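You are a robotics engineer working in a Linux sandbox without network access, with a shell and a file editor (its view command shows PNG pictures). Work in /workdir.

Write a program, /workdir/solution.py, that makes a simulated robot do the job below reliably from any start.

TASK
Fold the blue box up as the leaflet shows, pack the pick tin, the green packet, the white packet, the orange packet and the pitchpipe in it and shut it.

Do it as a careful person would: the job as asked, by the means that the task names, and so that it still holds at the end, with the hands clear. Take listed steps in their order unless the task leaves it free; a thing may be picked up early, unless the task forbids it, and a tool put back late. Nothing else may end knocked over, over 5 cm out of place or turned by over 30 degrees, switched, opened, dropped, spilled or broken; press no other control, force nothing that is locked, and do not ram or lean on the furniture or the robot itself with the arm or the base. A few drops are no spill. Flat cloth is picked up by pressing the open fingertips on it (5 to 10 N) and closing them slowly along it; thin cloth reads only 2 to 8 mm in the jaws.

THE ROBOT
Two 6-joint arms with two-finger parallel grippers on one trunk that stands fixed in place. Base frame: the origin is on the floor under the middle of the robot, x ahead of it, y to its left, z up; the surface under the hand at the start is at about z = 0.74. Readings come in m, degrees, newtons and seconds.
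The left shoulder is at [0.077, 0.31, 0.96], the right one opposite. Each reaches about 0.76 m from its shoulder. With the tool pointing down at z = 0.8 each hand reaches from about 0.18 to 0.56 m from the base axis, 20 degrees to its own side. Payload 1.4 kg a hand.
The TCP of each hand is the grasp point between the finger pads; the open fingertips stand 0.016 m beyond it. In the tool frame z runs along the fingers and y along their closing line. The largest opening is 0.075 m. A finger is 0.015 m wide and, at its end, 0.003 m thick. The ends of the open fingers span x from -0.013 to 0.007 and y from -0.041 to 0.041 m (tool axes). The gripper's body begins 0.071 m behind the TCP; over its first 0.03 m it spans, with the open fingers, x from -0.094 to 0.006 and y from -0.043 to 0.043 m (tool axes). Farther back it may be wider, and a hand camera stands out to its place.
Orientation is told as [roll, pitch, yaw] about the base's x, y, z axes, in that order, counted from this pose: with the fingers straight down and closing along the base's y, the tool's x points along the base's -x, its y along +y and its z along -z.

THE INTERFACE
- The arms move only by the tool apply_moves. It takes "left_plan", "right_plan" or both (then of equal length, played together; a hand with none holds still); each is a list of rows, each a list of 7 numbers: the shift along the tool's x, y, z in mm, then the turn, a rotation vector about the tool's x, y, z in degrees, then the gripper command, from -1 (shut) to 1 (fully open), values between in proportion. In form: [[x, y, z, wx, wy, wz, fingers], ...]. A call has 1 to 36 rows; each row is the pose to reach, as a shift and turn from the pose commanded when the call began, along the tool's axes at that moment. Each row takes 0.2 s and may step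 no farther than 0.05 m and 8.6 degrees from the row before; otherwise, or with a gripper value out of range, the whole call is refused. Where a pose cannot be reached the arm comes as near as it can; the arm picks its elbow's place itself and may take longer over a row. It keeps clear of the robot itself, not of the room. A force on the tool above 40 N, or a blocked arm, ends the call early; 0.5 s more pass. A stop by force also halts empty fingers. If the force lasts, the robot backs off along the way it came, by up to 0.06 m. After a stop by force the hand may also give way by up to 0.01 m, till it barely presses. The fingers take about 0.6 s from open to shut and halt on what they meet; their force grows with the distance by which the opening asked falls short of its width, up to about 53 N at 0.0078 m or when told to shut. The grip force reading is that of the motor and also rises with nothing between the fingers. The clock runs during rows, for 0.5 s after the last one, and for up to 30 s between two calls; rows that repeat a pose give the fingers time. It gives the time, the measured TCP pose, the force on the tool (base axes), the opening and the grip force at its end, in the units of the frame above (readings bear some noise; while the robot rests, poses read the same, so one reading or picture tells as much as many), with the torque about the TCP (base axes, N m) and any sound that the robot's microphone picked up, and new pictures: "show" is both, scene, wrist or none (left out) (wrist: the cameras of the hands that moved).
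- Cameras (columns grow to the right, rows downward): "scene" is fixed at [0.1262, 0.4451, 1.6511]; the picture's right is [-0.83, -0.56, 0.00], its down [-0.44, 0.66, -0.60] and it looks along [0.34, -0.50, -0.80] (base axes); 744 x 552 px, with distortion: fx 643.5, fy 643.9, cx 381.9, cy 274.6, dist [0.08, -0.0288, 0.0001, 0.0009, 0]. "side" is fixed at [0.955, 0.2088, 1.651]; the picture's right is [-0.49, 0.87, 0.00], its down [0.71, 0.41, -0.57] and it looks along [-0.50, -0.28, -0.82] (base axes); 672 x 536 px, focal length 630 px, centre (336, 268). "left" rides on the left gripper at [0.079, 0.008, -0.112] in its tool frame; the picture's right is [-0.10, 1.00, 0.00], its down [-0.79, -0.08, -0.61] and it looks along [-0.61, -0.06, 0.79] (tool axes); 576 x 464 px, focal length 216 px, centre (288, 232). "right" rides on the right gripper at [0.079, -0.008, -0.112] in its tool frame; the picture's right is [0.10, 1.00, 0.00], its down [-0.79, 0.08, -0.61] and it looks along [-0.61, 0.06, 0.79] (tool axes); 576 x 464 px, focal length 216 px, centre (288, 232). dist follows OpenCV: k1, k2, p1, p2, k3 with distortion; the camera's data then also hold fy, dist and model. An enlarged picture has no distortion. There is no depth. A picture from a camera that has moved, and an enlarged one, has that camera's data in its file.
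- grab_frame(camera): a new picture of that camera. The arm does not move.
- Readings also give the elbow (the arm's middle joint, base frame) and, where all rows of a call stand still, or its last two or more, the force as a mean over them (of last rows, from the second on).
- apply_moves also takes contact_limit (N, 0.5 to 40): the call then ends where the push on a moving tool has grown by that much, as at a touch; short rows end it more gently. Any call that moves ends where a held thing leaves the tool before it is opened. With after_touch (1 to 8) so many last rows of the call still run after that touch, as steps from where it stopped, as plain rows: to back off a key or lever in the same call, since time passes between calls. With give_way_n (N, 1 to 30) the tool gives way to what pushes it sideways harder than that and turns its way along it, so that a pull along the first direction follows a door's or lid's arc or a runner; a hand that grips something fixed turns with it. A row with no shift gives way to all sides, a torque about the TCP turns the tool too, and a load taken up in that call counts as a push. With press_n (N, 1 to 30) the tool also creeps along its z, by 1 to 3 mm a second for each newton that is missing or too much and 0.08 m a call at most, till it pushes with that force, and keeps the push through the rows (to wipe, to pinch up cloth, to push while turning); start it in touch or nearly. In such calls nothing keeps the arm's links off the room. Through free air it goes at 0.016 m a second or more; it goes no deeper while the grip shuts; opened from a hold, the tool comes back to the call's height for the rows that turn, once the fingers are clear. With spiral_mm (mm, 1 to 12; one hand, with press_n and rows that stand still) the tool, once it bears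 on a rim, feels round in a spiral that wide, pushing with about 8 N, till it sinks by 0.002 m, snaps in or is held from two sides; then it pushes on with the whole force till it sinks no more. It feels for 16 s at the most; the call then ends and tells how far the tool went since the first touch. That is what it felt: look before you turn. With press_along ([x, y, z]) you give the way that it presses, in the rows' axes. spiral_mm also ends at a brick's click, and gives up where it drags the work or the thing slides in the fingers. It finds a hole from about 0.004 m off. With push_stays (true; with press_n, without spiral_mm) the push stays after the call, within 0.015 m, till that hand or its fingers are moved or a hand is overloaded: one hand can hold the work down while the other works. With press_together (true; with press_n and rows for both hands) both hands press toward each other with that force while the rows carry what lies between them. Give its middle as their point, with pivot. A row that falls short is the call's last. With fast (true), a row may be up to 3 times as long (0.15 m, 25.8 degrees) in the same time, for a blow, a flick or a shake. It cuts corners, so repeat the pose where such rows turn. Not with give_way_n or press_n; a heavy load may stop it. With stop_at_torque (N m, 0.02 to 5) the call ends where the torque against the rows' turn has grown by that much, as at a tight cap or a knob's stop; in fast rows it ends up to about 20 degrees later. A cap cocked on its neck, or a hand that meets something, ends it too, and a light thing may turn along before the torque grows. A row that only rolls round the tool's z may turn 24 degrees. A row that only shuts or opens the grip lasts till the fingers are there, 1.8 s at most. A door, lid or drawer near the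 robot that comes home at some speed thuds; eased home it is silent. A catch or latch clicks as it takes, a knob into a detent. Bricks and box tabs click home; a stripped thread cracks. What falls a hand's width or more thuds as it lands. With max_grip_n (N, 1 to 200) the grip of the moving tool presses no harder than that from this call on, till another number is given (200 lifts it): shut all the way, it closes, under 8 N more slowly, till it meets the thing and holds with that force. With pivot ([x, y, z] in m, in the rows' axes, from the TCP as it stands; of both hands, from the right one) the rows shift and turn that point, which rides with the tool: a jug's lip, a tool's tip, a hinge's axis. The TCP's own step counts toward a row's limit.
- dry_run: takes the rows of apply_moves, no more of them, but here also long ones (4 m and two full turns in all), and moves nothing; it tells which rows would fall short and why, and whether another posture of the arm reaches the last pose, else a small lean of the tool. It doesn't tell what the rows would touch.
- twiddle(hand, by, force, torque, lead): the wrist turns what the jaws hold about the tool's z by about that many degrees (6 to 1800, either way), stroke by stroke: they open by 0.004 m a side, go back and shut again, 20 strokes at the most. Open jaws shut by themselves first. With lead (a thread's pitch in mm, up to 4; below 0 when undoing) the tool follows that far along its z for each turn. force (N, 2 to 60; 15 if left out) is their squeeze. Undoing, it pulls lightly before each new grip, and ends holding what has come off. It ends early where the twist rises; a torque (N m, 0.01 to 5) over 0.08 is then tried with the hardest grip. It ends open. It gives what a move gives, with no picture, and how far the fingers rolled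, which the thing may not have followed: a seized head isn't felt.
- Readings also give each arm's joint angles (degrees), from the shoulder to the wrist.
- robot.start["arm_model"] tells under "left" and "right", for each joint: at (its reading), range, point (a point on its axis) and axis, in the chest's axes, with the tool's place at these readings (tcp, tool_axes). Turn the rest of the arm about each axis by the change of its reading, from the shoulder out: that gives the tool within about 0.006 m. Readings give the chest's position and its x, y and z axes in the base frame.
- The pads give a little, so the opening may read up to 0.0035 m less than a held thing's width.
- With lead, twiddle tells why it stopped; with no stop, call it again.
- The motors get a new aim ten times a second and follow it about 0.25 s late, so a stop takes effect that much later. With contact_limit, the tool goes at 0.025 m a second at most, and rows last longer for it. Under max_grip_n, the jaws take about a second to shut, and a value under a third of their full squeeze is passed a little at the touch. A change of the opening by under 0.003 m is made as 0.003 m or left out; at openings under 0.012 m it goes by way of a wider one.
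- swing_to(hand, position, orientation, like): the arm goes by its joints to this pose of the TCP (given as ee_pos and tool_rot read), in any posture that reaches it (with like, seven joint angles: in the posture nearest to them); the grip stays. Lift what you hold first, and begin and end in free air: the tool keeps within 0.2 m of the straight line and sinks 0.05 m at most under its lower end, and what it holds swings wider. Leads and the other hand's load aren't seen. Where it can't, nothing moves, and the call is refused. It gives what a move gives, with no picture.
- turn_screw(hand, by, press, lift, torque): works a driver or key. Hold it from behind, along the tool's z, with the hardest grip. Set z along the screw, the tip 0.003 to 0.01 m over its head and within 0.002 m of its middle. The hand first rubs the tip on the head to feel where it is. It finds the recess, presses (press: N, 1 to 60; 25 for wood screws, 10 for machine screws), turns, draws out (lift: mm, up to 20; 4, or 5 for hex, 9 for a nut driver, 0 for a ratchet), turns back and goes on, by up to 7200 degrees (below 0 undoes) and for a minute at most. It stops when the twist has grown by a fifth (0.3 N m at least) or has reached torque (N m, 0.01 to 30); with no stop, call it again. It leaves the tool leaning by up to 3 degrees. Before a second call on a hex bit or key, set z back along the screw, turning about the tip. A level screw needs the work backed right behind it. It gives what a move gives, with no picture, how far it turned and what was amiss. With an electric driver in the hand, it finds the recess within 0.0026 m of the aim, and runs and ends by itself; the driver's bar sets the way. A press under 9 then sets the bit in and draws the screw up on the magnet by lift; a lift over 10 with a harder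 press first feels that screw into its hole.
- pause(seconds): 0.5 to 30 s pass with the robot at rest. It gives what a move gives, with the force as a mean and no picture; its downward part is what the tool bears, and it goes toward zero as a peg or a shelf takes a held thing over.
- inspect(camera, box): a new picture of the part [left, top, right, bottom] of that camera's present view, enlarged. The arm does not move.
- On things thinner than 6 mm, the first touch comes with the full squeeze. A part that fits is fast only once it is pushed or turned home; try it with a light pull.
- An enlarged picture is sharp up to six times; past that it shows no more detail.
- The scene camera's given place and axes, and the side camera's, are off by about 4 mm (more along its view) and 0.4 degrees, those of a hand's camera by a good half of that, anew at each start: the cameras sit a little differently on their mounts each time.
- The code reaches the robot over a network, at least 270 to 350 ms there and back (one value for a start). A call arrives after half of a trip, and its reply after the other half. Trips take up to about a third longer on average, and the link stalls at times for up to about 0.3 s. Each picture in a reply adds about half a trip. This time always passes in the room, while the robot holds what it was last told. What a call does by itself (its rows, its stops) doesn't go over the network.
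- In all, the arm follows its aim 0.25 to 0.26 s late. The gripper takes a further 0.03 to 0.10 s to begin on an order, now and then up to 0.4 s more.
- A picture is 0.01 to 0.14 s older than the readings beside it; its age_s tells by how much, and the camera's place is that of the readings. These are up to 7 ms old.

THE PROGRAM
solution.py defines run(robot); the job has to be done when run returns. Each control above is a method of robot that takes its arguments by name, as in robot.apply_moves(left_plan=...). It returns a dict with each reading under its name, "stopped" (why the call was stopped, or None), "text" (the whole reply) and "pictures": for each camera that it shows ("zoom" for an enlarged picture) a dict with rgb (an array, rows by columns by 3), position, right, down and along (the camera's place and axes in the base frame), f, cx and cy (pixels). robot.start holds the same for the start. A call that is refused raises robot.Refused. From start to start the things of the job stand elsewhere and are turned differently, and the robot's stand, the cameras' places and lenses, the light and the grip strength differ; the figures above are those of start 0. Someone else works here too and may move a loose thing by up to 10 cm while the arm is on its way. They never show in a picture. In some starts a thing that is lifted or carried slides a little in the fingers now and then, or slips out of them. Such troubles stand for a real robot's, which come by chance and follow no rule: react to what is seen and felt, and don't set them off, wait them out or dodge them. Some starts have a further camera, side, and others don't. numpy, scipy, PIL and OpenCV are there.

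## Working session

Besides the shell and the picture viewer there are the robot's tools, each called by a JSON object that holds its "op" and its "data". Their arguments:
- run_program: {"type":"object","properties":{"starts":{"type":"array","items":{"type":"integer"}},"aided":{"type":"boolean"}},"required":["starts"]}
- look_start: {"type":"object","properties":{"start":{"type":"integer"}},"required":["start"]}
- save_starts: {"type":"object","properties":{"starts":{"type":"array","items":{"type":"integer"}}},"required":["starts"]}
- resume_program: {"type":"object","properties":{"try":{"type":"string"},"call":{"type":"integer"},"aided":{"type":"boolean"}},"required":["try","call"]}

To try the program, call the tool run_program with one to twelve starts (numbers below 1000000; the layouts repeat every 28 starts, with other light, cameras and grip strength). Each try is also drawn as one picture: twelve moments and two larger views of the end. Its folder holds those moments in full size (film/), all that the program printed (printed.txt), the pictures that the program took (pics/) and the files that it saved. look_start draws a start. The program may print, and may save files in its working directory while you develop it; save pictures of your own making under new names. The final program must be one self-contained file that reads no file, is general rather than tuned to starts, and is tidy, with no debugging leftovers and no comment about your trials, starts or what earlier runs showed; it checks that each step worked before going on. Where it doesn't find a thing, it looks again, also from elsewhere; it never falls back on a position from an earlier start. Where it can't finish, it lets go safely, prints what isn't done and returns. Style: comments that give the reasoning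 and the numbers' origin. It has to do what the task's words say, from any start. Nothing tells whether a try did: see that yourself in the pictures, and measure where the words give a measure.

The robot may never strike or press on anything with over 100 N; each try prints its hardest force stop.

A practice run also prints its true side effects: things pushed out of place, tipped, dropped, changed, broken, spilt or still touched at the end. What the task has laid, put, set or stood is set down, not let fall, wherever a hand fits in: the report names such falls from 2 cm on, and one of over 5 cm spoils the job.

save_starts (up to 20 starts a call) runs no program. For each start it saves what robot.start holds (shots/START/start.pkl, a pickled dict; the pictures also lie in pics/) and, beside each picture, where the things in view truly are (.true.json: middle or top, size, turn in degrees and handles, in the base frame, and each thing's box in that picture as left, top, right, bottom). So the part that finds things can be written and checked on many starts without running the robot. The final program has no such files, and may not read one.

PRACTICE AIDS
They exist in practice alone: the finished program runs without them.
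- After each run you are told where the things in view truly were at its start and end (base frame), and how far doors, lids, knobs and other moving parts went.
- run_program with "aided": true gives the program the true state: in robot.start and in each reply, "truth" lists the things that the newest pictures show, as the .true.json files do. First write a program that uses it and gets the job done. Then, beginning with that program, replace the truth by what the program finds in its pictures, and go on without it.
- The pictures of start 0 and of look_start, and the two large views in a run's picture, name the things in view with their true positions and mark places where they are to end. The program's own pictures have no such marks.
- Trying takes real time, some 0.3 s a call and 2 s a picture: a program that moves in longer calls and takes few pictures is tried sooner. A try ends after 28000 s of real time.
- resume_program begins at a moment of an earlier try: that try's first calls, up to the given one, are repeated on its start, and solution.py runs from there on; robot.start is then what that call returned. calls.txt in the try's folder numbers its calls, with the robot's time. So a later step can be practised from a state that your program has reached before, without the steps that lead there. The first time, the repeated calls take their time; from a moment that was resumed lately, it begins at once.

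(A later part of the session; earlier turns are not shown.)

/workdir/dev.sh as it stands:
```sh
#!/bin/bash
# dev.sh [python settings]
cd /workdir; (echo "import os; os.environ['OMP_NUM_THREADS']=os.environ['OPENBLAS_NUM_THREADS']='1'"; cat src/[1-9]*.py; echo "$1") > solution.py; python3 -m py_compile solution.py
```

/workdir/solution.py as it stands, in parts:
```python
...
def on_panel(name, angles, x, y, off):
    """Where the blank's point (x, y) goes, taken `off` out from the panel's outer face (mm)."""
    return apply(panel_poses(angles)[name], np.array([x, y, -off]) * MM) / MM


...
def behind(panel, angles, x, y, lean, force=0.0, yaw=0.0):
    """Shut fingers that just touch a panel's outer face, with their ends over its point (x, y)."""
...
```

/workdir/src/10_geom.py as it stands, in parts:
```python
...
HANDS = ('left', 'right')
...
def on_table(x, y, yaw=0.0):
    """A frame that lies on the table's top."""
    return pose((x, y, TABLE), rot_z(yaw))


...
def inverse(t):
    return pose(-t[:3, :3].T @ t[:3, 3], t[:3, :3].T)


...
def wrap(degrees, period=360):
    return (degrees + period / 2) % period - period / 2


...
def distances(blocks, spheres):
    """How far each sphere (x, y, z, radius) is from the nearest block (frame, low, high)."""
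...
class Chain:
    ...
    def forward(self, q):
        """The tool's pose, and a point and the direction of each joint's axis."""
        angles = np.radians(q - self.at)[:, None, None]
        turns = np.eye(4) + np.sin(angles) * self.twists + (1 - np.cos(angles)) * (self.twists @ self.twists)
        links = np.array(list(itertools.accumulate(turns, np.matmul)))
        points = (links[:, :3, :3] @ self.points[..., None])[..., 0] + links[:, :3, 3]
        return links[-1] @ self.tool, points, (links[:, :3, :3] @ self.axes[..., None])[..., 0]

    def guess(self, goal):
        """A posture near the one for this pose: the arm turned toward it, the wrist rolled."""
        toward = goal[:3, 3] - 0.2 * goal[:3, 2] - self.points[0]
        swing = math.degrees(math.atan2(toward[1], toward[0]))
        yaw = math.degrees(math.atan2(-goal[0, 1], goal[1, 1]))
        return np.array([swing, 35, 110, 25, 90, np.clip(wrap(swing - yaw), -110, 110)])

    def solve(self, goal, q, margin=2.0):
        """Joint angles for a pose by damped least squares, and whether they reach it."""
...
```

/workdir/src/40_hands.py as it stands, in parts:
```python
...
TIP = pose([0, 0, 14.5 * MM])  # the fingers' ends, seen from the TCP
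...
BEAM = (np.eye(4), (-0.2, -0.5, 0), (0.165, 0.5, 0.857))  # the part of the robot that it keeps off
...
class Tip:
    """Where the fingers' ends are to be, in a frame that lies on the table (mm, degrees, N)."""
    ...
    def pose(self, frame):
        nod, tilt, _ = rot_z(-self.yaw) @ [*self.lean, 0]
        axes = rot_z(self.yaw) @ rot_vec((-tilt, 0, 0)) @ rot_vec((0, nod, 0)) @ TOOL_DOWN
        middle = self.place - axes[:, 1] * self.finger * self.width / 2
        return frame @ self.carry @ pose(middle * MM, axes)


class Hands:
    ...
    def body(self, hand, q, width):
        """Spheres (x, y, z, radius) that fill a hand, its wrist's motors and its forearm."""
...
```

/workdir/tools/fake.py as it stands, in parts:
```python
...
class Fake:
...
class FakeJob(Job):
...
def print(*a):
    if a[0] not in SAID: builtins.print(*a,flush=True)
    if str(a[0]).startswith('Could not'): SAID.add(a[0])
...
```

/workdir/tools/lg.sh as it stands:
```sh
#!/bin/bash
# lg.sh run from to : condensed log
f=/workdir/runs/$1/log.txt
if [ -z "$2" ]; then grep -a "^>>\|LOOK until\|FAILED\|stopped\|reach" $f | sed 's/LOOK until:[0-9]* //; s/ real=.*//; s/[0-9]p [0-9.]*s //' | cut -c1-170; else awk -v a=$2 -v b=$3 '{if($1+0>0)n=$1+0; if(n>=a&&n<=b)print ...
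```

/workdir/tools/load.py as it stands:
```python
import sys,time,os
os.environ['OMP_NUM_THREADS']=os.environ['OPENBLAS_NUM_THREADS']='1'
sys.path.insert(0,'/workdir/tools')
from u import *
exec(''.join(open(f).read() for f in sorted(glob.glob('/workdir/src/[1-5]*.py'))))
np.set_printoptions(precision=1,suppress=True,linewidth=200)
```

```bash
cd /workdir && cat src/30_vision.py
```

```text
# --------------------------------------------------------------------------- pictures

# Hues as (log(red / green), log(blue / green)), counted from that of the table's wood in the same
# picture, which takes out each camera's cast. They are medians over many pictures.
WOOD = (0.14, -0.29)
HUES = {'wood': (0, 0), 'planks': (0.13, 0.19), 'grey': (-0.125, 0.26), 'blue': (-0.53, 0.65),
        'red': (0.75, 0.17), 'green': (-0.58, -0.19), 'orange': (0.48, -0.57)}
GREYS = ('grey', 'white', 'black')
COLOURS = [*HUES, 'white', 'black']


class View:
    """A picture with its camera. `pose` has the picture's right, down and along as its axes."""

    def __init__(self, picture, camera):
        self.camera = camera
        axes = np.array([picture['right'], picture['down'], picture['along']]).T
        self.pose = pose(picture['position'], Rotation.from_matrix(axes).as_matrix())
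        self.seat, self.joints = self.pose, None  # for a hand's camera: on the tool, and the arm's
        self.focal = np.array([picture['f'], picture.get('fy', picture['f'])])
        # The given centre counts from the picture's corner, array indices from a pixel's middle.
        self.centre = np.array([picture['cx'], picture['cy']]) - 0.5
        self.dist = np.array(picture.get('dist', np.zeros(5)), float)

        smooth = cv2.GaussianBlur(np.asarray(picture['rgb'], np.float32), (0, 0), 0.7)
        self.blueness = smooth[..., 2] - smooth[..., 0]
        logs = np.log(smooth + 4)
        hue, light = logs[..., [0, 2]] - logs[..., [1]], logs[..., 1]
        woody = np.all(np.abs(hue - WOOD) < (0.13, 0.14), -1) & (light > 3.5)
        enough = woody.mean() > 0.01
        hue -= np.median(hue[woody], 0) if enough else WOOD
        light = light - (np.median(light[woody]) if enough else 4.9)
        self.label = np.uint8(np.argmin([((hue - h) ** 2).sum(-1) for h in np.float32(list(HUES.values()))], 0))
        grey = self.label == COLOURS.index('grey')
        self.label[grey & (light > -0.25)] = COLOURS.index('white')
        self.label[grey & (light < -0.35)] = COLOURS.index('black')
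        # The arms are grey, black and white; thin grey lines are only blue and wood blurred.
        square = np.ones((5, 5), np.uint8)
        self.hidden = cv2.dilate(cv2.morphologyEx(np.uint8(grey) * 255, cv2.MORPH_OPEN, square), square)

    def shows(self, *colours):
        """1 where the picture has one of these colours, else 0."""
        return np.float32([name in colours for name in COLOURS])[self.label]

    def pixels(self, local):
        """Pixels of points given in the camera's own frame."""
        xy = local[..., :2] / np.maximum(local[..., 2:], 1e-3)
        if self.dist.any():
            k1, k2, p1, p2, k3 = self.dist
            x, y = xy[..., 0], xy[..., 1]
            r = np.minimum(x * x + y * y, 1.5)
            s = 1 + r * (k1 + r * (k2 + r * k3))
            xy = np.stack([x * s + 2 * p1 * x * y + p2 * (r + 2 * x * x),
                           y * s + p1 * (r + 2 * y * y) + 2 * p2 * x * y], -1)
        return xy * self.focal + self.centre

    def project(self, points):
        return self.pixels(apply(inverse(self.pose), points))

    def rays(self, pixels):
        """Directions, in the camera's own frame, of the rays through these pixels."""
        xy = (pixels - self.centre) / self.focal
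        ones = np.ones(xy.shape[:-1] + (1,))
        for _ in range(4 if self.dist.any() else 0):
            xy = xy + (pixels - self.pixels(np.concatenate([xy, ones], -1))) / self.focal
        return np.concatenate([xy, ones], -1)

    def shadow(self, points, level):
        """Where these points seem to lie on a level."""
        eye = self.pose[:3, 3]
        return eye + (points - eye) * (eye[2] - level) / np.maximum(eye[2] - points[:, 2:], 0.01)

    def within(self, pixels, margin):
        size = np.array(self.label.shape[::-1])
        return np.all((pixels > margin) & (pixels < size - 1 - margin), -1)


def sample(image, pixels):
    """Interpolated values at an array of pixels (rows x columns x 2); 0 outside the picture."""
    pixels = np.clip(pixels, -1e4, 1e4).astype(np.float32)
    return cv2.remap(image, pixels[..., 0], pixels[..., 1], cv2.INTER_LINEAR)


# --------------------------------------------------------------------------- seen from above

class Plan:
    """A square grid on a level, in which pictures and outlines are compared as seen from above."""

    def __init__(self, middle, half, cell, level=TABLE):
        self.middle, self.cell, self.half = np.array(middle[:2]), cell, round(half / cell)
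        self.level = level

    def points(self):
        steps = np.arange(-self.half, self.half + 1) * self.cell
        x, y = np.meshgrid(steps + self.middle[0], steps + self.middle[1])
        return np.stack([x, y, np.full_like(x, self.level)], -1)

    def picture(self, view, image):
        return sample(image, view.project(self.points))

    def draw(self, outlines):
        canvas = np.zeros((2 * self.half + 1,) * 2, np.uint8)
        for outline in outlines:
            corners = ((outline[:, :2] - self.middle) / self.cell + self.half) * 16
            cv2.fillPoly(canvas, [np.round(corners).astype(np.int32)], 255, cv2.LINE_AA, 4)
        return canvas.astype(np.float32) / 255

    def mean(self, within, without=()):
        """Weights that give a picture's mean within some outlines, but not within others."""
        area = np.maximum(self.draw(within) - self.draw(without), 0)
        return area / area.sum()


def match(views, image, stencil, size, middle, span, cell, yaws, level=TABLE):
    """The frame, within `span` of `middle`, at which a shape of this size fits the views best.

    Also gives its score in each view. The scores are cubed before they are summed, so that
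    views in which something stands in the way count for little."""
    small, shifts = Plan(middle, size, cell, level), Plan(middle, span, cell, level)
    large = Plan(middle, (small.half + shifts.half) * cell, cell, level)
    maps = [(view, large.picture(view, image(view))) for view in views]
    best = -1.0, 0.0, on_table(*middle[:2])
    for yaw in yaws:
        frame = on_table(*middle[:2], yaw)
        scores = np.array([cv2.matchTemplate(seen, stencil(small, view, frame), cv2.TM_CCORR)
                           for view, seen in maps])
        total = (np.maximum(scores, 0) ** 3).sum(0)
        at = np.unravel_index(total.argmax(), total.shape)
        if total[at] > best[0]:
            best = total[at], scores[:, at[0], at[1]], on_table(*shifts.points[at][:2], yaw)
    return best[2], best[1]


def find_table(views):
    """The frame at the table's front right corner: wood within its two edges, none outside."""
    def stencil(plan, view, frame):
        def bands(near, far):
            return [apply(frame, rectangle(near, far, near, 0.62)),
                    apply(frame, rectangle(near, 0.48, near, far))]
        return plan.mean(bands(0, 0.04)) - plan.mean(bands(-0.04, 0.04), bands(0, 0.04))

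    def image(view):  # the blank may overhang the edge, so blue tells nothing
        return view.shows('wood') + 0.5 * view.shows('blue')

    frame, _ = match(views, image, stencil, 0.66, (0.45, -0.35), 0.4, 0.01, range(-60, 61, 3))
    yaws = heading(frame) + np.arange(-3, 3.1, 0.5)
    return match(views, image, stencil, 0.66, frame[:3, 3], 0.03, 0.003, yaws)[0]


def find_box(views, box, span, turn):
    """The box, folded as it is, moved to where its outline covers most blue and least else."""
    def stencil(plan, view, frame):
        return plan.mean([view.shadow(o, TABLE) for o in Box(frame, box.angles).outlines()])

    def image(view):  # an arm may hide part of it, so grey tells nothing
        return 2 * view.shows('blue') + view.shows(*GREYS) - 1

    yaws = heading(box.frame) + np.arange(-turn, turn + 0.1, 3)
    frame, _ = match(views, image, stencil, 0.33, box.frame[:3, 3], span, 0.006, yaws)
    yaws = heading(frame) + np.arange(-3, 3.1, 1)
    return Box(match(views, image, stencil, 0.33, frame[:3, 3], 0.015, 0.003, yaws)[0], box.angles)


def fit_thing(views, thing, middle, span, yaws):
    """The frame, at the height of `middle`, at which a thing's top has its colour and what is
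    around it has not; and its score in each view. Its sides may be in the shade and don't count."""
    base, top = middle[2], middle[2] + thing.size[2] * MM

    def stencil(plan, view, frame):
        def outline(margin, *heights):
            foot = apply(frame, thing.footprint(margin))[:, :2]
            corners = np.vstack([np.insert(foot, 2, z, axis=1) for z in heights])
            return [cv2.convexHull(np.float32(view.shadow(corners, top)[:, :2]))[:, 0]]
        return plan.mean(outline(0, top)) - plan.mean(outline(6, base, top), outline(0, base, top))

    def image(view):  # the print is grey, or blurs into other hues, so it is closed over
        square = np.ones((5, 5) if view.joints is None else (9, 9))
        return np.maximum(view.shows(*GREYS), cv2.morphologyEx(view.shows(thing.colour), cv2.MORPH_CLOSE, square))

    frame, scores = match(views, image, stencil, 0.07, middle, span, 0.002, [0] if thing.round else yaws, top)
    frame[2, 3] = base
    return frame, scores


def find_thing(views, thing, middle, span, ground, close):
    """A thing's frame, or None. `ground` tells the height at which it would lie at some points (nan
    where it can't). With `close`, only what a hand's camera shows counts as found."""
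    plan = Plan(middle, span, 0.004, TABLE + 0.012)
    spot = Plan(middle, 0.055, 0.004)
    ring = np.linalg.norm(spot.points[..., :2] - spot.middle, axis=-1)
    core, around = ring < 0.015, (ring > 0.038) & (ring < 0.052)
    weights = np.float32(core / core.sum() - around / around.sum())
    scores = np.array([cv2.filter2D(plan.picture(view, view.shows(thing.colour)), -1, weights)
                       for view in views])
    heights = ground(plan.points)
    total = (np.maximum(scores - 0.15, 0) ** 2).sum(0) * np.isfinite(heights)
    found = []
    for _ in range(3):
        at = np.unravel_index(total.argmax(), total.shape)
        if total[at] < 0.05:
            break
        best = [views[i] for i in np.argsort(-scores[:, at[0], at[1]])[:4]]
        frame, fits = fit_thing(best, thing, [*plan.points[at][:2], heights[at]], 0.02, range(0, 180, 6))
        score = max(fit * (view.joints is not None or not close) for view, fit in zip(best, fits))
        if score > 0.55:  # a thing in full view scores 0.8 to 0.95, a corner of an arm under 0.5
            found.append((score ** 3 * total[at], frame))
        total[np.linalg.norm(plan.points - plan.points[at], axis=-1) < 0.04] = 0
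    return max(found, key=lambda pair: pair[0])[1] if found else None


# --------------------------------------------------------------------------- the box's rims

def first_hit(to_camera, rays):
    """The index of the panel whose face each ray meets first (-1: none)."""
    depth, index = np.full(len(rays), np.inf), np.full(len(rays), -1)
    for i, (name, t) in enumerate(to_camera.items()):
        eye, d, outline = inverse(t)[:3, 3], rays @ t[:3, :3], PANELS[name].outline
        along = ((CARD * MM if eye[2] > 0 else 0.0) - eye[2]) / (d[:, 2] + 1e-12)
        xy = eye[:2] + along[:, None] * d[:, :2]
        hit = (along > 0) & (along < depth) & np.all((xy > outline.min(0)) & (xy < outline.max(0)), 1)
        if hit.any():
            hit[hit] = inside(outline, xy[hit])
        if name == 'floor':
            hit &= ~(inside(SLOTS[0], xy) | inside(SLOTS[1], xy))
        depth[hit], index[hit] = along[hit], i
    return index


def visible_rims(view, poses, only):
    """The points of some panels' rims at which the picture should turn from blue to something else.

    Gives each one's panel, its place in the camera's frame, its pixel and the outward direction."""
    to_camera = {name: inverse(view.pose) @ t for name, t in poses.items()}
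    parts = []
    for name in only:
        t, (rim, outward, cut) = to_camera[name], RIMS[name]
        up = np.array([0, 0, math.copysign(CARD / 2 * MM, inverse(t)[2, 3])])
        local = apply(t, rim + up)
        at = view.pixels(local)
        tangent = outward[:, [1, 0, 2]] * [1, -1, 0]
        normal = unit((view.pixels(apply(t, rim + up + MM * tangent)) - at)[:, ::-1] * [1, -1] + 1e-9)
        out = ((view.pixels(apply(t, rim + up + MM * outward)) - at) * normal).sum(1)
        normal *= np.sign(out)[:, None]
        # A cut edge is brown: where it is 2 px wide it shows even in front of another panel.
        brown = cut & (((view.pixels(apply(t, rim - up)) - at) * normal).sum(1) > 2)
        keep = view.within(at, 4) & (local[:, 2] > 0.03) & (np.abs(out) > 0.12)
        index = np.full(len(rim), list(PANELS).index(name))
        parts.append([part[keep] for part in (index, local, at, normal, brown)])
    index, local, at, normal, brown = map(np.concatenate, zip(*parts))
    rays = view.rays(np.vstack([at + step * normal for step in (-1.2, 2, 4)]))
    own, near, far = first_hit(to_camera, rays).reshape(3, -1)
    keep = (own == index) & (brown | ((near < 0) & (far < 0)))
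    return index[keep], local[keep], at[keep], normal[keep]


def find_rims(view, pixels, normals, reach):
    """How far along each normal the blue ends (px), whether it does so within reach, and whether
    the place is in view at all."""
    if not len(pixels):
        return np.zeros(0), np.zeros(0, bool), np.zeros(0, bool)
    steps = np.arange(-reach - 2.5, reach + 2.51, 0.5)
    line = pixels[:, None] + steps[None, :, None] * normals[:, None]
    blue, hidden = sample(view.blueness, line), sample(view.hidden, line)
    offsets, before = steps[4:-4], blue[:, :-8]
    fall = blue[:, 2:-6] - blue[:, 6:-2]
    clear = np.maximum(hidden[:, 4:-4], hidden[:, 8:]) < 25
    good = (before > 15) & (fall > 0.35 * before) & clear
    good[:, 1:-1] &= (fall[:, 1:-1] >= fall[:, :-2]) & (fall[:, 1:-1] >= fall[:, 2:])
    good[:, [0, -1]] = False
    best = np.argmin(np.where(good, np.abs(offsets), 1e9), 1).clip(1, len(offsets) - 2)
    rows = np.arange(len(pixels))
    a, b, c = (fall[rows, best + k] for k in (-1, 0, 1))
    peak = np.clip(0.25 * (a - c) / np.minimum(a - 2 * b + c, -1e-6), -0.25, 0.25)
    return offsets[best] + peak, good[rows, best], clear[:, len(offsets) // 2]


def agreement(views, box, only=tuple(PANELS)):
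    """How many points of these panels' rims are in view, and how many of those are where told."""
    poses, in_view, met = box.poses(), 0, 0
    for view in views:
        _, _, pixels, normals = visible_rims(view, poses, only)
        _, found, clear = find_rims(view, pixels, normals, 1.5 if view.joints is None else 3)
        in_view, met = in_view + (found | clear).sum(), met + found.sum()
    return in_view, met


def creased(box, name, angle):
    """The box with one crease folded. The wall's top is too narrow to see, and goes with the inner wall."""
    return box.folded({name: angle, **({'top': 0.82 * angle} if name == 'inner' else {})})


def seek_creases(views, box, ranges):
    """Find one crease after the other within its range. Gives the merit of the result, the share
    of those panels' rims that it explains, and the box."""
    def merit(box, panels):
        in_view, met = agreement(views, box, panels)
        return met - 0.4 * in_view, met / max(in_view, 1)

    for name, (low, high) in ranges.items():
        # Steps that move the panel's far end by about 3 mm.
        far = max(np.abs((PANELS[n].outline - PANELS[name].point[:2]) @ PANELS[name].axis[[1, 0]]).max()
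                  for n in carried_by(name))
        angles = np.arange(low, high + 0.1, max(1.5, 0.17 / far))
        merits = [merit(creased(box, name, angle), carried_by(name))[0] for angle in angles]
        box = creased(box, name, angles[np.argmax(merits - 0.1 * np.abs(angles - box.angles.get(name, 0)))])
    return *merit(box, {n: 0 for name in ranges for n in carried_by(name)}), box


class Eyes:
    """Takes pictures, and fits the box to them, and with it the errors of cameras and joints."""

    def __init__(self, robot, hands):
        self.robot, self.hands = robot, hands
        self.fixed = [name for name in ('side', 'scene') if name in robot.start['pictures']]
        self.forget()

    def forget(self):
        """Start the errors (mm, degrees) anew, with the spreads that the robot's data sheet tells."""
        spreads = {name: (4, 4, 7, 0.5, 0.5, 0.5) for name in self.fixed}
        for hand in HANDS:
            spreads.update({hand: (2.5, 2.5, 4.5, 0.25, 0.25, 0.25), (hand, 'joints'): (2.5,) * 6})
        self.errors = {key: np.zeros(6) for key in spreads}
        self.covariance = np.diag(np.ravel(list(spreads.values())) ** 2)
        self.hands.offset = {hand: self.errors[hand, 'joints'] for hand in HANDS}

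    def learn(self, change, covariance):
        for error, more in zip(self.errors.values(), change.reshape(-1, 6)):
            error += more
        # The arms sag differently in each posture, so their offsets never count as quite known.
        drift = [0.1 if isinstance(key, tuple) else 0 for key in self.errors]
        self.covariance = covariance + np.diag(np.repeat(drift, 6) ** 2)

    def feel(self, hand, height):
        """Learn from shut fingers that rest at a known height. Pictures alone hardly tell a camera
        that sits too high on its hand from a hand that is too high."""
        tool, points, axes = self.hands.links(hand)
        tip = min(apply(tool @ TIP, rectangle(-6, 6, -2.5, 2.5) * MM), key=lambda corner: corner[2])
        rise = np.radians(np.cross(axes, tip - points)[:, 2]) / MM
        row = np.ravel([rise * (key == (hand, 'joints')) for key in self.errors])
        gain = self.covariance @ row / (row @ self.covariance @ row + 0.5)
        self.learn(gain * (height - tip[2]) / MM, self.covariance - np.outer(gain, row @ self.covariance))

    def views(self, hands):
        return [self.view(camera) for camera in (*self.fixed, *hands)]

    def view(self, camera):
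        view = View(self.robot.grab_frame(camera=camera)['pictures'][camera], camera)
        if camera in HANDS:
            view.seat = inverse(read_pose(self.hands.reply, camera)) @ view.pose
            view.joints = self.hands.joints(camera)
        self.place(view)
        return view

    def place(self, view, mount=0.0, offset=0.0):
        """Give a view its true pose. Returns its arm's joint axes as (points, directions)."""
        mount = self.errors[view.camera] + mount
        view.pose = view.seat @ pose(mount[:3] * MM, rot_vec(mount[3:]))
        if view.joints is None:
            return None
        q = view.joints + self.hands.offset[view.camera] + offset
        tool, *axes = self.hands.chain[view.camera].forward(q)
        view.pose = tool @ view.pose
        return axes

    def fit(self, views, box, play, reaches, learn=False):
        """The box that fits the rims best, by least squares with each unknown's spread as a prior.

        The unknowns, in mm and degrees: the box's place, its creases (`play` gives their spreads),
        a small error of each view's own and, to `learn` them, the cameras' mounts and the joints'
        offsets. The rims are sought anew for each of the `reaches` (mm)."""
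        spread = {'box': [30, 30, 10], 'creases': [play.get(name, 1e-3) for name in PANELS]}
        for i, view in enumerate(views):
            spread[i] = np.repeat((0.4, 0.03) if view.joints is None else (0.8, 0.25), 3)
        prior = np.diag(np.concatenate(list(spread.values())) ** -2.0)
        own = len(prior)
        if learn:
            prior = block_diag(prior, np.linalg.inv(self.covariance))
            spread.update(self.errors)
        ends = np.cumsum([0] + [len(s) for s in spread.values()])
        column = {key: slice(a, b) for key, a, b in zip(spread, ends, ends[1:])}
        x, information = np.zeros(len(prior)), prior
        hangs = np.array([[n in carried_by(crease) for crease in PANELS] for n in PANELS])

        def value(key):
            return x[column[key]] if key in column else 0.0

        def moved():
            dx, dy, turn = value('box')
            angles = {n: box.angles.get(n, 0.0) + d for n, d in zip(PANELS, value('creases'))}
            return Box(box.frame @ pose((dx * MM, dy * MM, 0), rot_z(turn)), angles)

        for reach in reaches:
            now, rows, misses, scales = moved(), [], [], []
            poses = now.poses()
            creases = ([apply(t, PANELS[n].point) for n, t in poses.items()],
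                       [t[:3, :3] @ PANELS[n].axis for n, t in poses.items()])
            for i, view in enumerate(views):
                arm = self.place(view, value(i) + value(view.camera), value((view.camera, 'joints')))
                index, local, pixels, normals = visible_rims(view, poses, PANELS)
                if len(index) < 10:
                    continue
                span = max(2, round(reach * MM * view.focal[0] / np.median(local[:, 2])))
                miss, found, _ = find_rims(view, pixels, normals, span)
                # How far a rim's image moves along its normal for each m that its point moves.
                across = normals * view.focal / local[:, 2:]
                pull = np.c_[across, -(across * local[:, :2]).sum(1) / local[:, 2]] @ view.pose[:3, :3].T
                moment = np.cross(apply(view.pose, local), pull)

                def by_turns(points, axes):
                    return np.radians(moment @ np.transpose(axes) + pull @ np.cross(points, axes).T)

                def by_motion(t):
                    return np.c_[pull @ t[:3, :3] * MM, by_turns([t[:3, 3]] * 3, t[:3, :3].T)]

                jac = np.zeros((len(index), len(x)))
                jac[:, column['box']] = by_motion(now.frame)[:, [0, 1, 5]]
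                jac[:, column['creases']] = by_turns(*creases) * hangs[index]
                jac[:, column[i]] = -by_motion(view.pose)
                if learn:
                    jac[:, column[view.camera]] = jac[:, column[i]]
                    if arm:
                        jac[:, column[view.camera, 'joints']] = -by_turns(*arm)
                rows.append(jac[found])
                misses.append(miss[found])
                scales.append(np.full(found.sum(), 0.3 + span / 4))
            if not rows:
                break
            jac, miss, scale = map(np.concatenate, (rows, misses, scales))
            step = np.zeros(len(x))
            for _ in range(4):
                # Neighbouring points share their errors, so each counts as if 2 px were its noise.
                weight = 0.25 / (1 + ((miss - jac @ step) / scale) ** 2)
                information = (jac.T * weight) @ jac + prior
                step = np.linalg.solve(information, jac.T @ (weight * miss) - prior @ x)
            x += step
        if learn:
            self.learn(x[own:], np.linalg.inv(information)[own:, own:])
        for i, view in enumerate(views):
            self.place(view, value(i))
        return moved()

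    def track(self, views, box, ranges):
        """The box after small moves, and with the creases in `ranges` anywhere within those."""
        play = {name: 4 for name in PANELS if abs(box.angles.get(name, 0)) > 3}
        box = self.fit(views, box, play, (10, 5))
        if ranges:
            found = [seek_creases(views, box, ranges)]
            if found[0][1] < 0.7:  # the first search took the last crease to be where it should
                name, (low, high) = list(ranges.items())[-1]
                found += [seek_creases(views, creased(box, name, a), ranges) for a in np.arange(low, high, 15)]
            box = max(found, key=lambda result: result[0])[2]
        return self.fit(views, box, {**play, **dict.fromkeys(ranges, 8)}, (5, 3, 2))
```

```bash
cd /workdir && cat > /tmp/t2.py <<'E'
import sys; sys.path.insert(0,'/workdir/tools')
from fake import *
np.set_printoptions(suppress=True,precision=0,linewidth=200)
f=Fake(4); J=FakeJob(f); H=J.hands
c=H.chain['left']; builtins.print(c.low,c.high, H.chain['right'].low,H.chain['right'].high)
for st in [(0.35,-0.085,-5),(0.33,-0.085,-5),(0.37,-0.135,-5),(0.33,-0.155,-12),(0.33,-0.065,3)]:
  for tip in [Tip((-68, 55, 51), (-33, 40), -80),Tip((-68, 55, 51), (-20, 40), -80),Tip((-68, 55, 51), (-25, 40), -60),Tip((-68, 55, 51), (-25, 40), -40)]:
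    goal=tip.pose(on_table(*st)); q,ok=c.solve(goal@inverse(TIP),c.guess(goal),margin=-20)
    builtins.print(st,tip.lean,tip.yaw,q,ok,round(distances([BEAM],H.body('left',q,0)).min()*1000))
E
python3 /tmp/t2.py
```

```text
[-148.  -88.   12.  -88.    2. -118.] [173. 118. 175.  88. 178. 118.] [-148.  -88.   12.  -88.    2. -118.] [173. 118. 175.  88. 178. 118.]
(0.35, -0.085, -5) (-33, 40) -80 [ 57.  20. 148. -38.  87. -37.] True 34
(0.35, -0.085, -5) (-20, 40) -80 [ 52.  19. 140. -21.  77. -33.] True 55
(0.35, -0.085, -5) (-25, 40) -60 [ 52.  19. 142. -28.  82. -10.] True 34
(0.35, -0.085, -5) (-25, 40) -40 [ 51.  19. 142. -28.  84.  14.] True -2
(0.33, -0.085, -5) (-33, 40) -80 [ 61.  19. 150. -39.  89. -35.] True 16
(0.33, -0.085, -5) (-20, 40) -80 [ 55.  17. 143. -23.  79. -30.] True 35
(0.33, -0.085, -5) (-25, 40) -60 [ 56.  17. 145. -29.  84.  -8.] True 14
(0.33, -0.085, -5) (-25, 40) -40 [ 54.  17. 145. -29.  86.  16.] True -22
(0.37, -0.135, -5) (-33, 40) -80 [ 59.  27. 135. -32.  88. -36.] True 54
(0.37, -0.135, -5) (-20, 40) -80 [ 55.  27. 127. -17.  78. -31.] True 75
(0.37, -0.135, -5) (-25, 40) -60 [ 55.  27. 129. -23.  84.  -8.] True 54
(0.37, -0.135, -5) (-25, 40) -40 [ 53.  27. 129. -23.  86.  16.] True 18
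(0.33, -0.155, -12) (-33, 40) -80 [  47.   97.  164. -108.   34.  138.] False -129
(0.33, -0.155, -12) (-20, 40) -80 [ 43.  23. 119.  20.  46.  18.] False 42
(0.33, -0.155, -12) (-25, 40) -60 [ 58.  26. 131. -23.  81. -11.] True 39
(0.33, -0.155, -12) (-25, 40) -40 [ 57.  26. 130. -23.  83.  14.] True 1
(0.33, -0.065, 3) (-33, 40) -80 [ 65.  17. 152. -39.  98. -27.] True 5
(0.33, -0.065, 3) (-20, 40) -80 [ 58.  15. 147. -26.  86. -22.] True 20
(0.33, -0.065, 3) (-25, 40) -60 [ 59.  15. 149. -31.  92.  -0.] True -13
(0.33, -0.065, 3) (-25, 40) -40 [ 57.  15. 149. -31.  94.  24.] True -45
```

```bash
cd /workdir && python3 - <<'E'
import sys; sys.path.insert(0,'tools'); from sub import sub
sub('10_geom.py',[("        return np.array([swing, 35, 110, 25, 90, np.clip(wrap(swing - yaw), -110, 110)])",
"        mirror = np.sign(self.axes[0, 2])  # the left arm counts these two joints the other way\n        return np.array([mirror * swing, 35, 110, 10, 90, mirror * np.clip(wrap(swing - yaw), -110, 110)])")])
E
cat >> /tmp/t2.py <<'E'
for h in HANDS: builtins.print(np.round(H.chain[h].axes,1).tolist())
rng=np.random.default_rng(0)
for h in HANDS:
  c=H.chain[h]; bad=n=0; dq=[]
  while n<600:
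    q=rng.uniform([-60,-10,15,-85,15,-115],[110,100,170,85,165,115]); t=c.forward(q)[0]
    if not(0.2<t[0,3] and .74<t[2,3]<1 and t[2,2]<-.5): continue
    n+=1; r,ok=c.solve(t,c.guess(t),-3); bad+=not ok; dq.append(c.guess(t)-q)
  builtins.print(h,bad,n,np.median(dq,0),np.std(dq,0))
E
python3 /tmp/t2.py | tail -12
```

```text
(0.33, -0.155, -12) (-33, 40) -80 [ 62.  26. 136. -33.  85. -38.] True 27
(0.33, -0.155, -12) (-20, 40) -80 [ 58.  26. 128. -16.  76. -33.] True 50
(0.33, -0.155, -12) (-25, 40) -60 [ 58.  26. 131. -23.  81. -11.] True 39
(0.33, -0.155, -12) (-25, 40) -40 [ 57.  26. 130. -23.  83.  14.] True 1
(0.33, -0.065, 3) (-33, 40) -80 [ 65.  17. 152. -39.  98. -27.] True 5
(0.33, -0.065, 3) (-20, 40) -80 [ 58.  15. 147. -26.  86. -22.] True 20
(0.33, -0.065, 3) (-25, 40) -60 [ 59.  15. 149. -31.  92.  -0.] True -13
(0.33, -0.065, 3) (-25, 40) -40 [ 57.  15. 149. -31.  94.  24.] True -45
[[0.0, 0.0, -1.0], [-0.5, 0.9, 0.0], [-0.5, 0.9, 0.0], [-0.5, 0.9, 0.0], [0.9, 0.5, 0.0], [0.0, -0.0, 1.0]]
[[0.0, 0.0, 1.0], [-0.3, 0.9, 0.0], [-0.3, 0.9, 0.0], [-0.3, 0.9, 0.0], [-0.9, -0.3, -0.0], [0.0, 0.0, -1.0]]
left 0 600 [  1.  -0.   9. -27.  -1.   1.] [ 6. 24. 40. 36. 33. 12.]
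right 0 600 [  0.  -1.   7. -27.  -4.  -0.] [ 6. 23. 38. 34. 33. 11.]
```

```bash
cd /workdir && ./dev.sh "STOP=None"
```

```text
(no output)
```

{"op": "resume_program", "data": {"try": "077_start4", "call": 289, "aided": true}}

```text
start 4: the program ran to its end; ended at 797 s after 179 calls; force stops 0; side effects: none; picture: runs/078_start4/film.png
truly, at the start (base frame, m): blue box middle [0.386, -0.065, 0.741], turned -100.0 degrees; pick tin middle [0.33, 0.201, 0.748], turned -133.0 degrees; blue box inside top [0.388, -0.065, 0.743], turned -100.0 degrees; green packet middle [0.545, 0.166, 0.749], turned 96.0 degrees; white packet middle [0.426, 0.125, 0.748], turned -156.0 degrees; orange packet middle [0.357, -0.264, 0.75], turned 94.0 degrees; pitchpipe middle [0.432, -0.356, 0.748], turned 138.0 degrees; hand brush middle [0.405, 0.385, 0.889], turned -88.0 degrees; blue box right side middle [0.368, -0.173, 0.741], turned to 0.0 degrees (shut 90.0, open 0.0); blue box right front ear middle [0.272, -0.157, 0.741], turned to -0.0 degrees (shut 90.0, open 0.0); blue box right back ear middle [0.461, -0.189, 0.741], turned to 0.0 degrees (shut 90.0, open 0.0); blue box front wall middle [0.292, -0.049, 0.741], turned to -0.0 degrees (shut 90.0, open 0.0); blue box wall top middle [0.266, -0.044, 0.741], turned to -0.0 degrees (shut 90.0, open 0.0); blue box back wall middle [0.48, -0.081, 0.741], turned to -0.0 degrees (shut 90.0, open 0.0); blue box inner wall middle [0.24, -0.04, 0.741], turned to -0.0 degrees (shut 90.0, open 0.0); blue box right lid wing middle [0.555, -0.195, 0.741], turned to 0.0 degrees (shut 90.0, open 0.0)
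truly, at the end (base frame, m): blue box middle [0.341, -0.083, 0.741], turned -94.0 degrees; pick tin middle [0.379, -0.047, 0.751], turned 81.0 degrees; blue box inside top [0.343, -0.083, 0.743], turned -94.0 degrees; green packet middle [0.325, -0.033, 0.752], turned -3.0 degrees; white packet middle [0.32, -0.079, 0.751], turned 176.0 degrees; orange packet middle [0.315, -0.131, 0.753], turned 175.0 degrees; pitchpipe middle [0.37, -0.126, 0.751], turned 135.0 degrees; blue box wall top middle [0.273, -0.078, 0.789], turned to 89.9 degrees (shut 90.0, open 0.0); blue box left side middle [0.347, 0.004, 0.765], turned to 89.2 degrees (shut 90.0, open 0.0); blue box right side middle [0.336, -0.169, 0.765], turned to 89.2 degrees (shut 90.0, open 0.0); blue box front wall middle [0.27, -0.078, 0.765], turned to 89.4 degrees (shut 90.0, open 0.0); blue box inner wall middle [0.277, -0.079, 0.765], turned to 89.2 degrees (shut 90.0, open 0.0); blue box left back ear middle [0.413, -0.027, 0.765], turned to 89.7 degrees (shut 90.0, open 0.0); blue box right back ear middle [0.405, -0.147, 0.765], turned to 90.6 degrees (shut 90.0, open 0.0); blue box back wall middle [0.436, -0.089, 0.743], turned to 4.1 degrees (shut 90.0, open 0.0); hand brush middle [0.405, 0.385, 0.889], turned -88.0 degrees
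truly, parts that move: blue box right side turns from 90 (shut) to 0 (open) degrees: 0 at the start, 0 to 90.1 on the way, 89.2 at the end; blue box right front ear turns from 90 (shut) to 0 (open) degrees: -0 at the start, -0 to 89.6 on the way, 89.6 at the end; blue box right back ear turns from 90 (shut) to 0 (open) degrees: 0 at the start, 0 to 90.6 on the way, 90.6 at the end; blue box front wall turns from 90 (shut) to 0 (open) degrees: -0 at the start, -0 to 89.4 on the way, 89.4 at the end; blue box wall top turns from 90 (shut) to 0 (open) degrees: -0 at the start, -0 to 90.1 on the way, 89.9 at the end; blue box back wall turns from 90 (shut) to 0 (open) degrees: -0 at the start, -0 to 11.8 on the way, 4.1 at the end; blue box inner wall turns from 90 (shut) to 0 (open) degrees: -0 at the start, -0 to 89.2 on the way, 89.2 at the end; blue box right lid wing turns from 90 (shut) to 0 (open) degrees: 0 at the start, 0 to 160.5 on the way, 91.2 at the end
NOT DONE shut: the box is not to be seen as it should be
```

```bash
cd /workdir; tools/lg.sh 078_start4 290 500 200 | grep -a "LOCATE\|>>" | cut -c1-150; tools/lg.sh 078_start4 425 500 220 | tail -32
```

```text
293 LOCATE carry:1309 3p pick :(2,1)1 moved 2
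304 LOCATE carry:1331 3p pick :(-1,-4)1 moved 4
311 LOCATE carry:1309 3p pick :(-1,-2)7 moved 2
326 LOCATE carry:1331 3p pick :(0,1)4 moved 6
333 LOCATE carry:1309 3p green:(-1,-0)0 moved 4
348 LOCATE carry:1331 3p green:(-1,0)-1 moved 2
355 LOCATE carry:1309 3p white:(0,-1)0 moved 2
370 LOCATE carry:1331 3p white:(1,-0)-1 moved 3
377 LOCATE carry:1309 3p orang:(-1,-2)2 moved 4
392 LOCATE carry:1331 3p orang:(1,-2)-1 moved 4
399 LOCATE carry:1309 3p pitch:(0,-0)0 moved 3
414 LOCATE carry:1331 3p pitch:(2,-1)0 moved 4
>> END pack call 417 t=687 real=183 cpu=9
>> Could not shut the lid (the box is not to be seen as it should be); looking again.
>> NOT DONE shut: the box is not to be seen as it should be
425 close_lid:1897 box(-2,1,1)0/0 
426 close_lid:1898 l(-78,124,85)w0F(2,-2,-3) box(-2,1,1)0/0 
427 close_lid:1899 r(-57,-30,110)w0F(1,1,1) box(-2,1,1)0/0 
431 LOOK close_lid:1900 4p 6.3s 1028/895 e(-0,-0)0.2 s(-7,-0)1 inner:102(89) back:11(11) lid:1(-0) flap:45(47)
432 close_lid:1903 l(93,-22,32)w54F(-7,3,2) box(-0,-0,1)0/0 
433 close_lid:1905 l(87,-20,14)w53F(1,6,25) r(-55,-31,110)w0F(0,-1,2) box(-0,-0,1)0/0 back:0 
434 close_lid:1907 r(-45,-25,119)w29F(-2,-2,0) box(-0,-0,1)0/0 
435 close_lid:1908 r(-31,-20,100)w29F(-1,0,-1) box(-0,-0,1)0/0 
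447 LOOK close_lid:1911 12p 10.8s FAILED e(-0,-0)0.2 s(-7,-0)1 inner:102(89) back:11(0) lid:67(-0) flap:90(47)
>> Could not shut the lid (the box is not to be seen as it should be); looking again.
448 let_go:1106 l(87,-26,17)w68F(0,5,25) box(-0,-0,1)0/0 
449 let_go:1106 r(-30,-20,101)w45F(1,0,0) box(-0,-0,1)0/0 
450 rise:983 l(89,-25,108)w69F(-1,1,-2) r(-30,-19,119)w45F(1,0,-1) box(-2,1,1)0/0 back:4 
455 until:1120 box(-2,1,1)0/0 
456 until:1120 box(-2,1,1)0/0 
461 until:1120 box(-2,1,1)0/0 
465 LOOK until:1120 12p 11.0s FAILED e(-2,1)0.2 s(-7,-0)1 inner:102(89) back:11(4) lid:67(-0) flap:90(47)
>> NOT DONE shut: the box is not to be seen as it should be
466 let_go:1106 box(-2,1,1)0/0 
467 let_go:1106 box(-2,1,1)0/0 
468 rise:983 box(-2,1,1)0/0 
```

View /workdir/runs/078_start4/film.png

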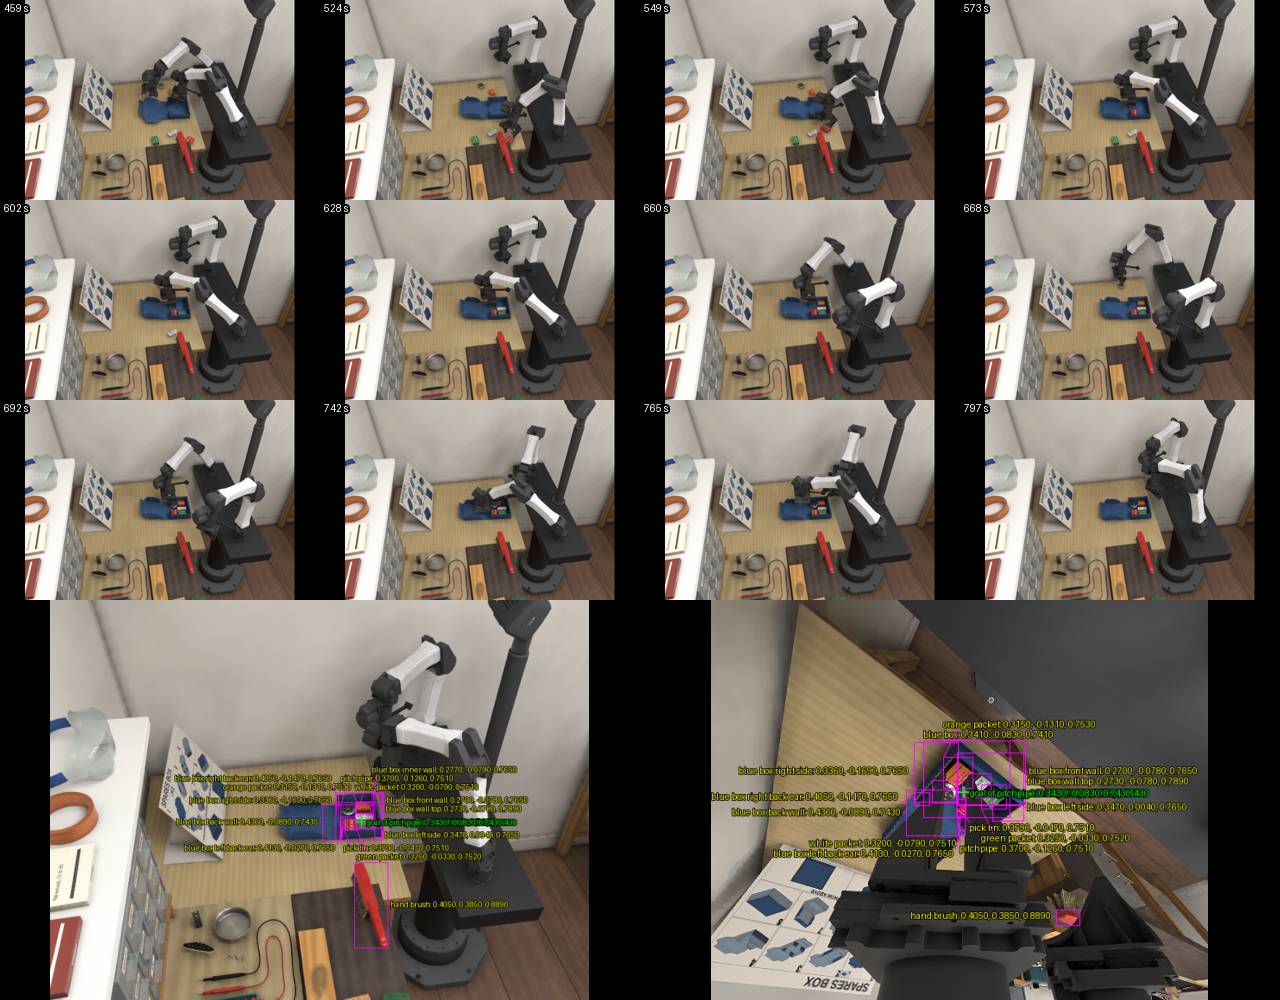

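```bash
cd /workdir && tools/lg.sh 078_start4 417 426 220; cat exp/s11.py | head -50; cat > /tmp/t1.py <<'E'
import sys; sys.argv=['x']
exec(open('solution.py').read())
def hook(back, lid, flap, nod):
    return behind('flap', {'back': back, 'lid': lid, 'flap': flap}, 267.5, -30, (nod, -18), yaw=90)
flap=46
for a in [(13, 0, flap + 2, -24), (30, 8, flap + 6, -24),(50, 18, flap + 8, -24), (70, 25, 62, -24), (85, 30, 64, -26),(90, 42, 66, -30), (90, 52, 68, -32)]:
    A=dict(zip(('back','lid','flap'),a)); print(a,hook(*a).place,on_panel('flap',A,251.5,-30,0),on_panel('flap',A,289.9,-30,0))
E
python3 /tmp/t1.py
```

```text
417 LOOK until:1120 3p 0.4s 523/446 e(-1,1)0.4 s(-6,-1)1 top:83(90) inner:97(89)
>> END pack call 417 t=687 real=183 cpu=9
418 close_lid:1893 l(-68,55,79)w0F(0,0,2) box(-1,1,1)0/0 
419 close_lid:1893 r(323,-32,73)w0F(7,3,0) box(-1,1,1)0/0 
423 LOOK close_lid:1893 4p 0.4s 926/823 e(-1,1)0.3 s(-5,-1)1 inner:102(89)
424 close_lid:1894 l(-68,54,52)w0F(1,0,9) r(321,-31,24)w0F(2,1,1) box(-2,1,1)0/0 
425 close_lid:1897 box(-2,1,1)0/0 
426 close_lid:1898 l(-78,124,85)w0F(2,-2,-3) box(-2,1,1)0/0 
def wing_way(h,d0=10):
    s=SIGN[h]; n=h+' wing'
    return [behind(n,{n:th},192,s*(120.3-d0*math.sin(math.radians(min(90,L+th)))),(-24,s*L),f) for th,L,f in ((30,30,2),(45,30,3),(65,28,4),(85,24,5),(110,18,6),(135,12,8),(150,10,9),(160,10,10))]
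def hook(bk,ld,fl,r,nod,f=1.5,b=-35,L=-18):
    return behind('flap',{'back':bk,'lid':ld,'flap':fl},251.5+r,b,(nod,L),f,yaw=90)
def run(robot):
    d=Dev(robot,170); H=d.hands; d.setbox(); d.rep('start')
    w='right'; s=SIGN[w]; o=OTHER[w]; W=wing_way(w)
    t=Tip((192,-s*12,3),(-28,-s*27)); u=W[0].shifted(0,s*12,0)
    d.go('up',**{o:t.shifted(0,-s*20,85),w:u.shifted(0,s*10,85)})
    d.go('held',step=15,**{o:[t.shifted(0,0,40),t.shifted(0,0,10),t,t.but(push=(0,0,-22))],w:u.shifted(0,s*5,10)})
    d.go('85',step=8,**{w:[u]+W[:4]}); d.go('160',step=8,dwell=3,**{w:W[4:]})
    d.go('off',step=15,**{w:[W[5].shifted(0,0,3),W[4].shifted(0,0,8),W[3].shifted(0,s*8,20),W[3].shifted(0,s*20,60)]})
    d.go('free',step=15,**{o:[t,t.shifted(0,0,30),t.shifted(0,0,85)]}); d.setbox()
    # close
    h=Tip((-68,55,50),(-33,40),-80)
    K=[hook(12,0,54,22,-24,0),hook(30,8,60,22,-24),hook(50,18,64,22,-24),hook(70,25,66,22,-24),hook(85,30,68,22,-26),hook(90,42,70,22,-30),hook(90,52,74,22,-32,2)]
    print([k.place.round() for k in K])
    d.go('over',left=[Tip((60,120,130),(-15,20),-40),h.shifted(0,0,30)],right=[Tip((200,-100,110),(-24,-12),45),K[0].shifted(5,0,50)])
    d.go('held',step=8,left=[h,h.but(push=(0,0,-12))],right=[K[0].shifted(12,0,20),K[0].shifted(8,0,0)]); d.z('side',(100,0,40),220)
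    d.go('k2',step=15,right=K[:3]); d.z('side',(100,0,80),220)
    d.go('k4',step=15,right=K[3:5]); d.z('side',(20,0,80),200)
    d.go('k6',step=12,right=K[5:7]); d.z('side',(0,0,60),170); d.w('left')
(13, 0, 48, -24) [316.4 -30.   21.7] [248.2 -30.   41.3] [266.8 -30.   74.8]
(30, 8, 52, -24) [235.8 -30.  122.8] [218.5 -30.  106.8] [218.5 -30.  145.2]
(50, 18, 54, -24) [147.2 -30.  176.8] [152.9 -30.  161.5] [132.6 -30.  194.1]
(70, 25, 62, -24) [ 63.3 -30.  188.6] [ 76.8 -30.  179.5] [ 41.4 -30.  194.5]
(85, 30, 64, -26) [  3.7 -30.  173.5] [ 19.7 -30.  170.4] [-18.7 -30.  171.1]
(90, 42, 66, -30) [-33.6 -30.  146.2] [-17.6 -30.  148.9] [-54.1 -30.  137. ]
(90, 52, 68, -32) [-48.5 -30.  125.6] [-33.7 -30.  131.9] [-66.9 -30.  112.7]
```

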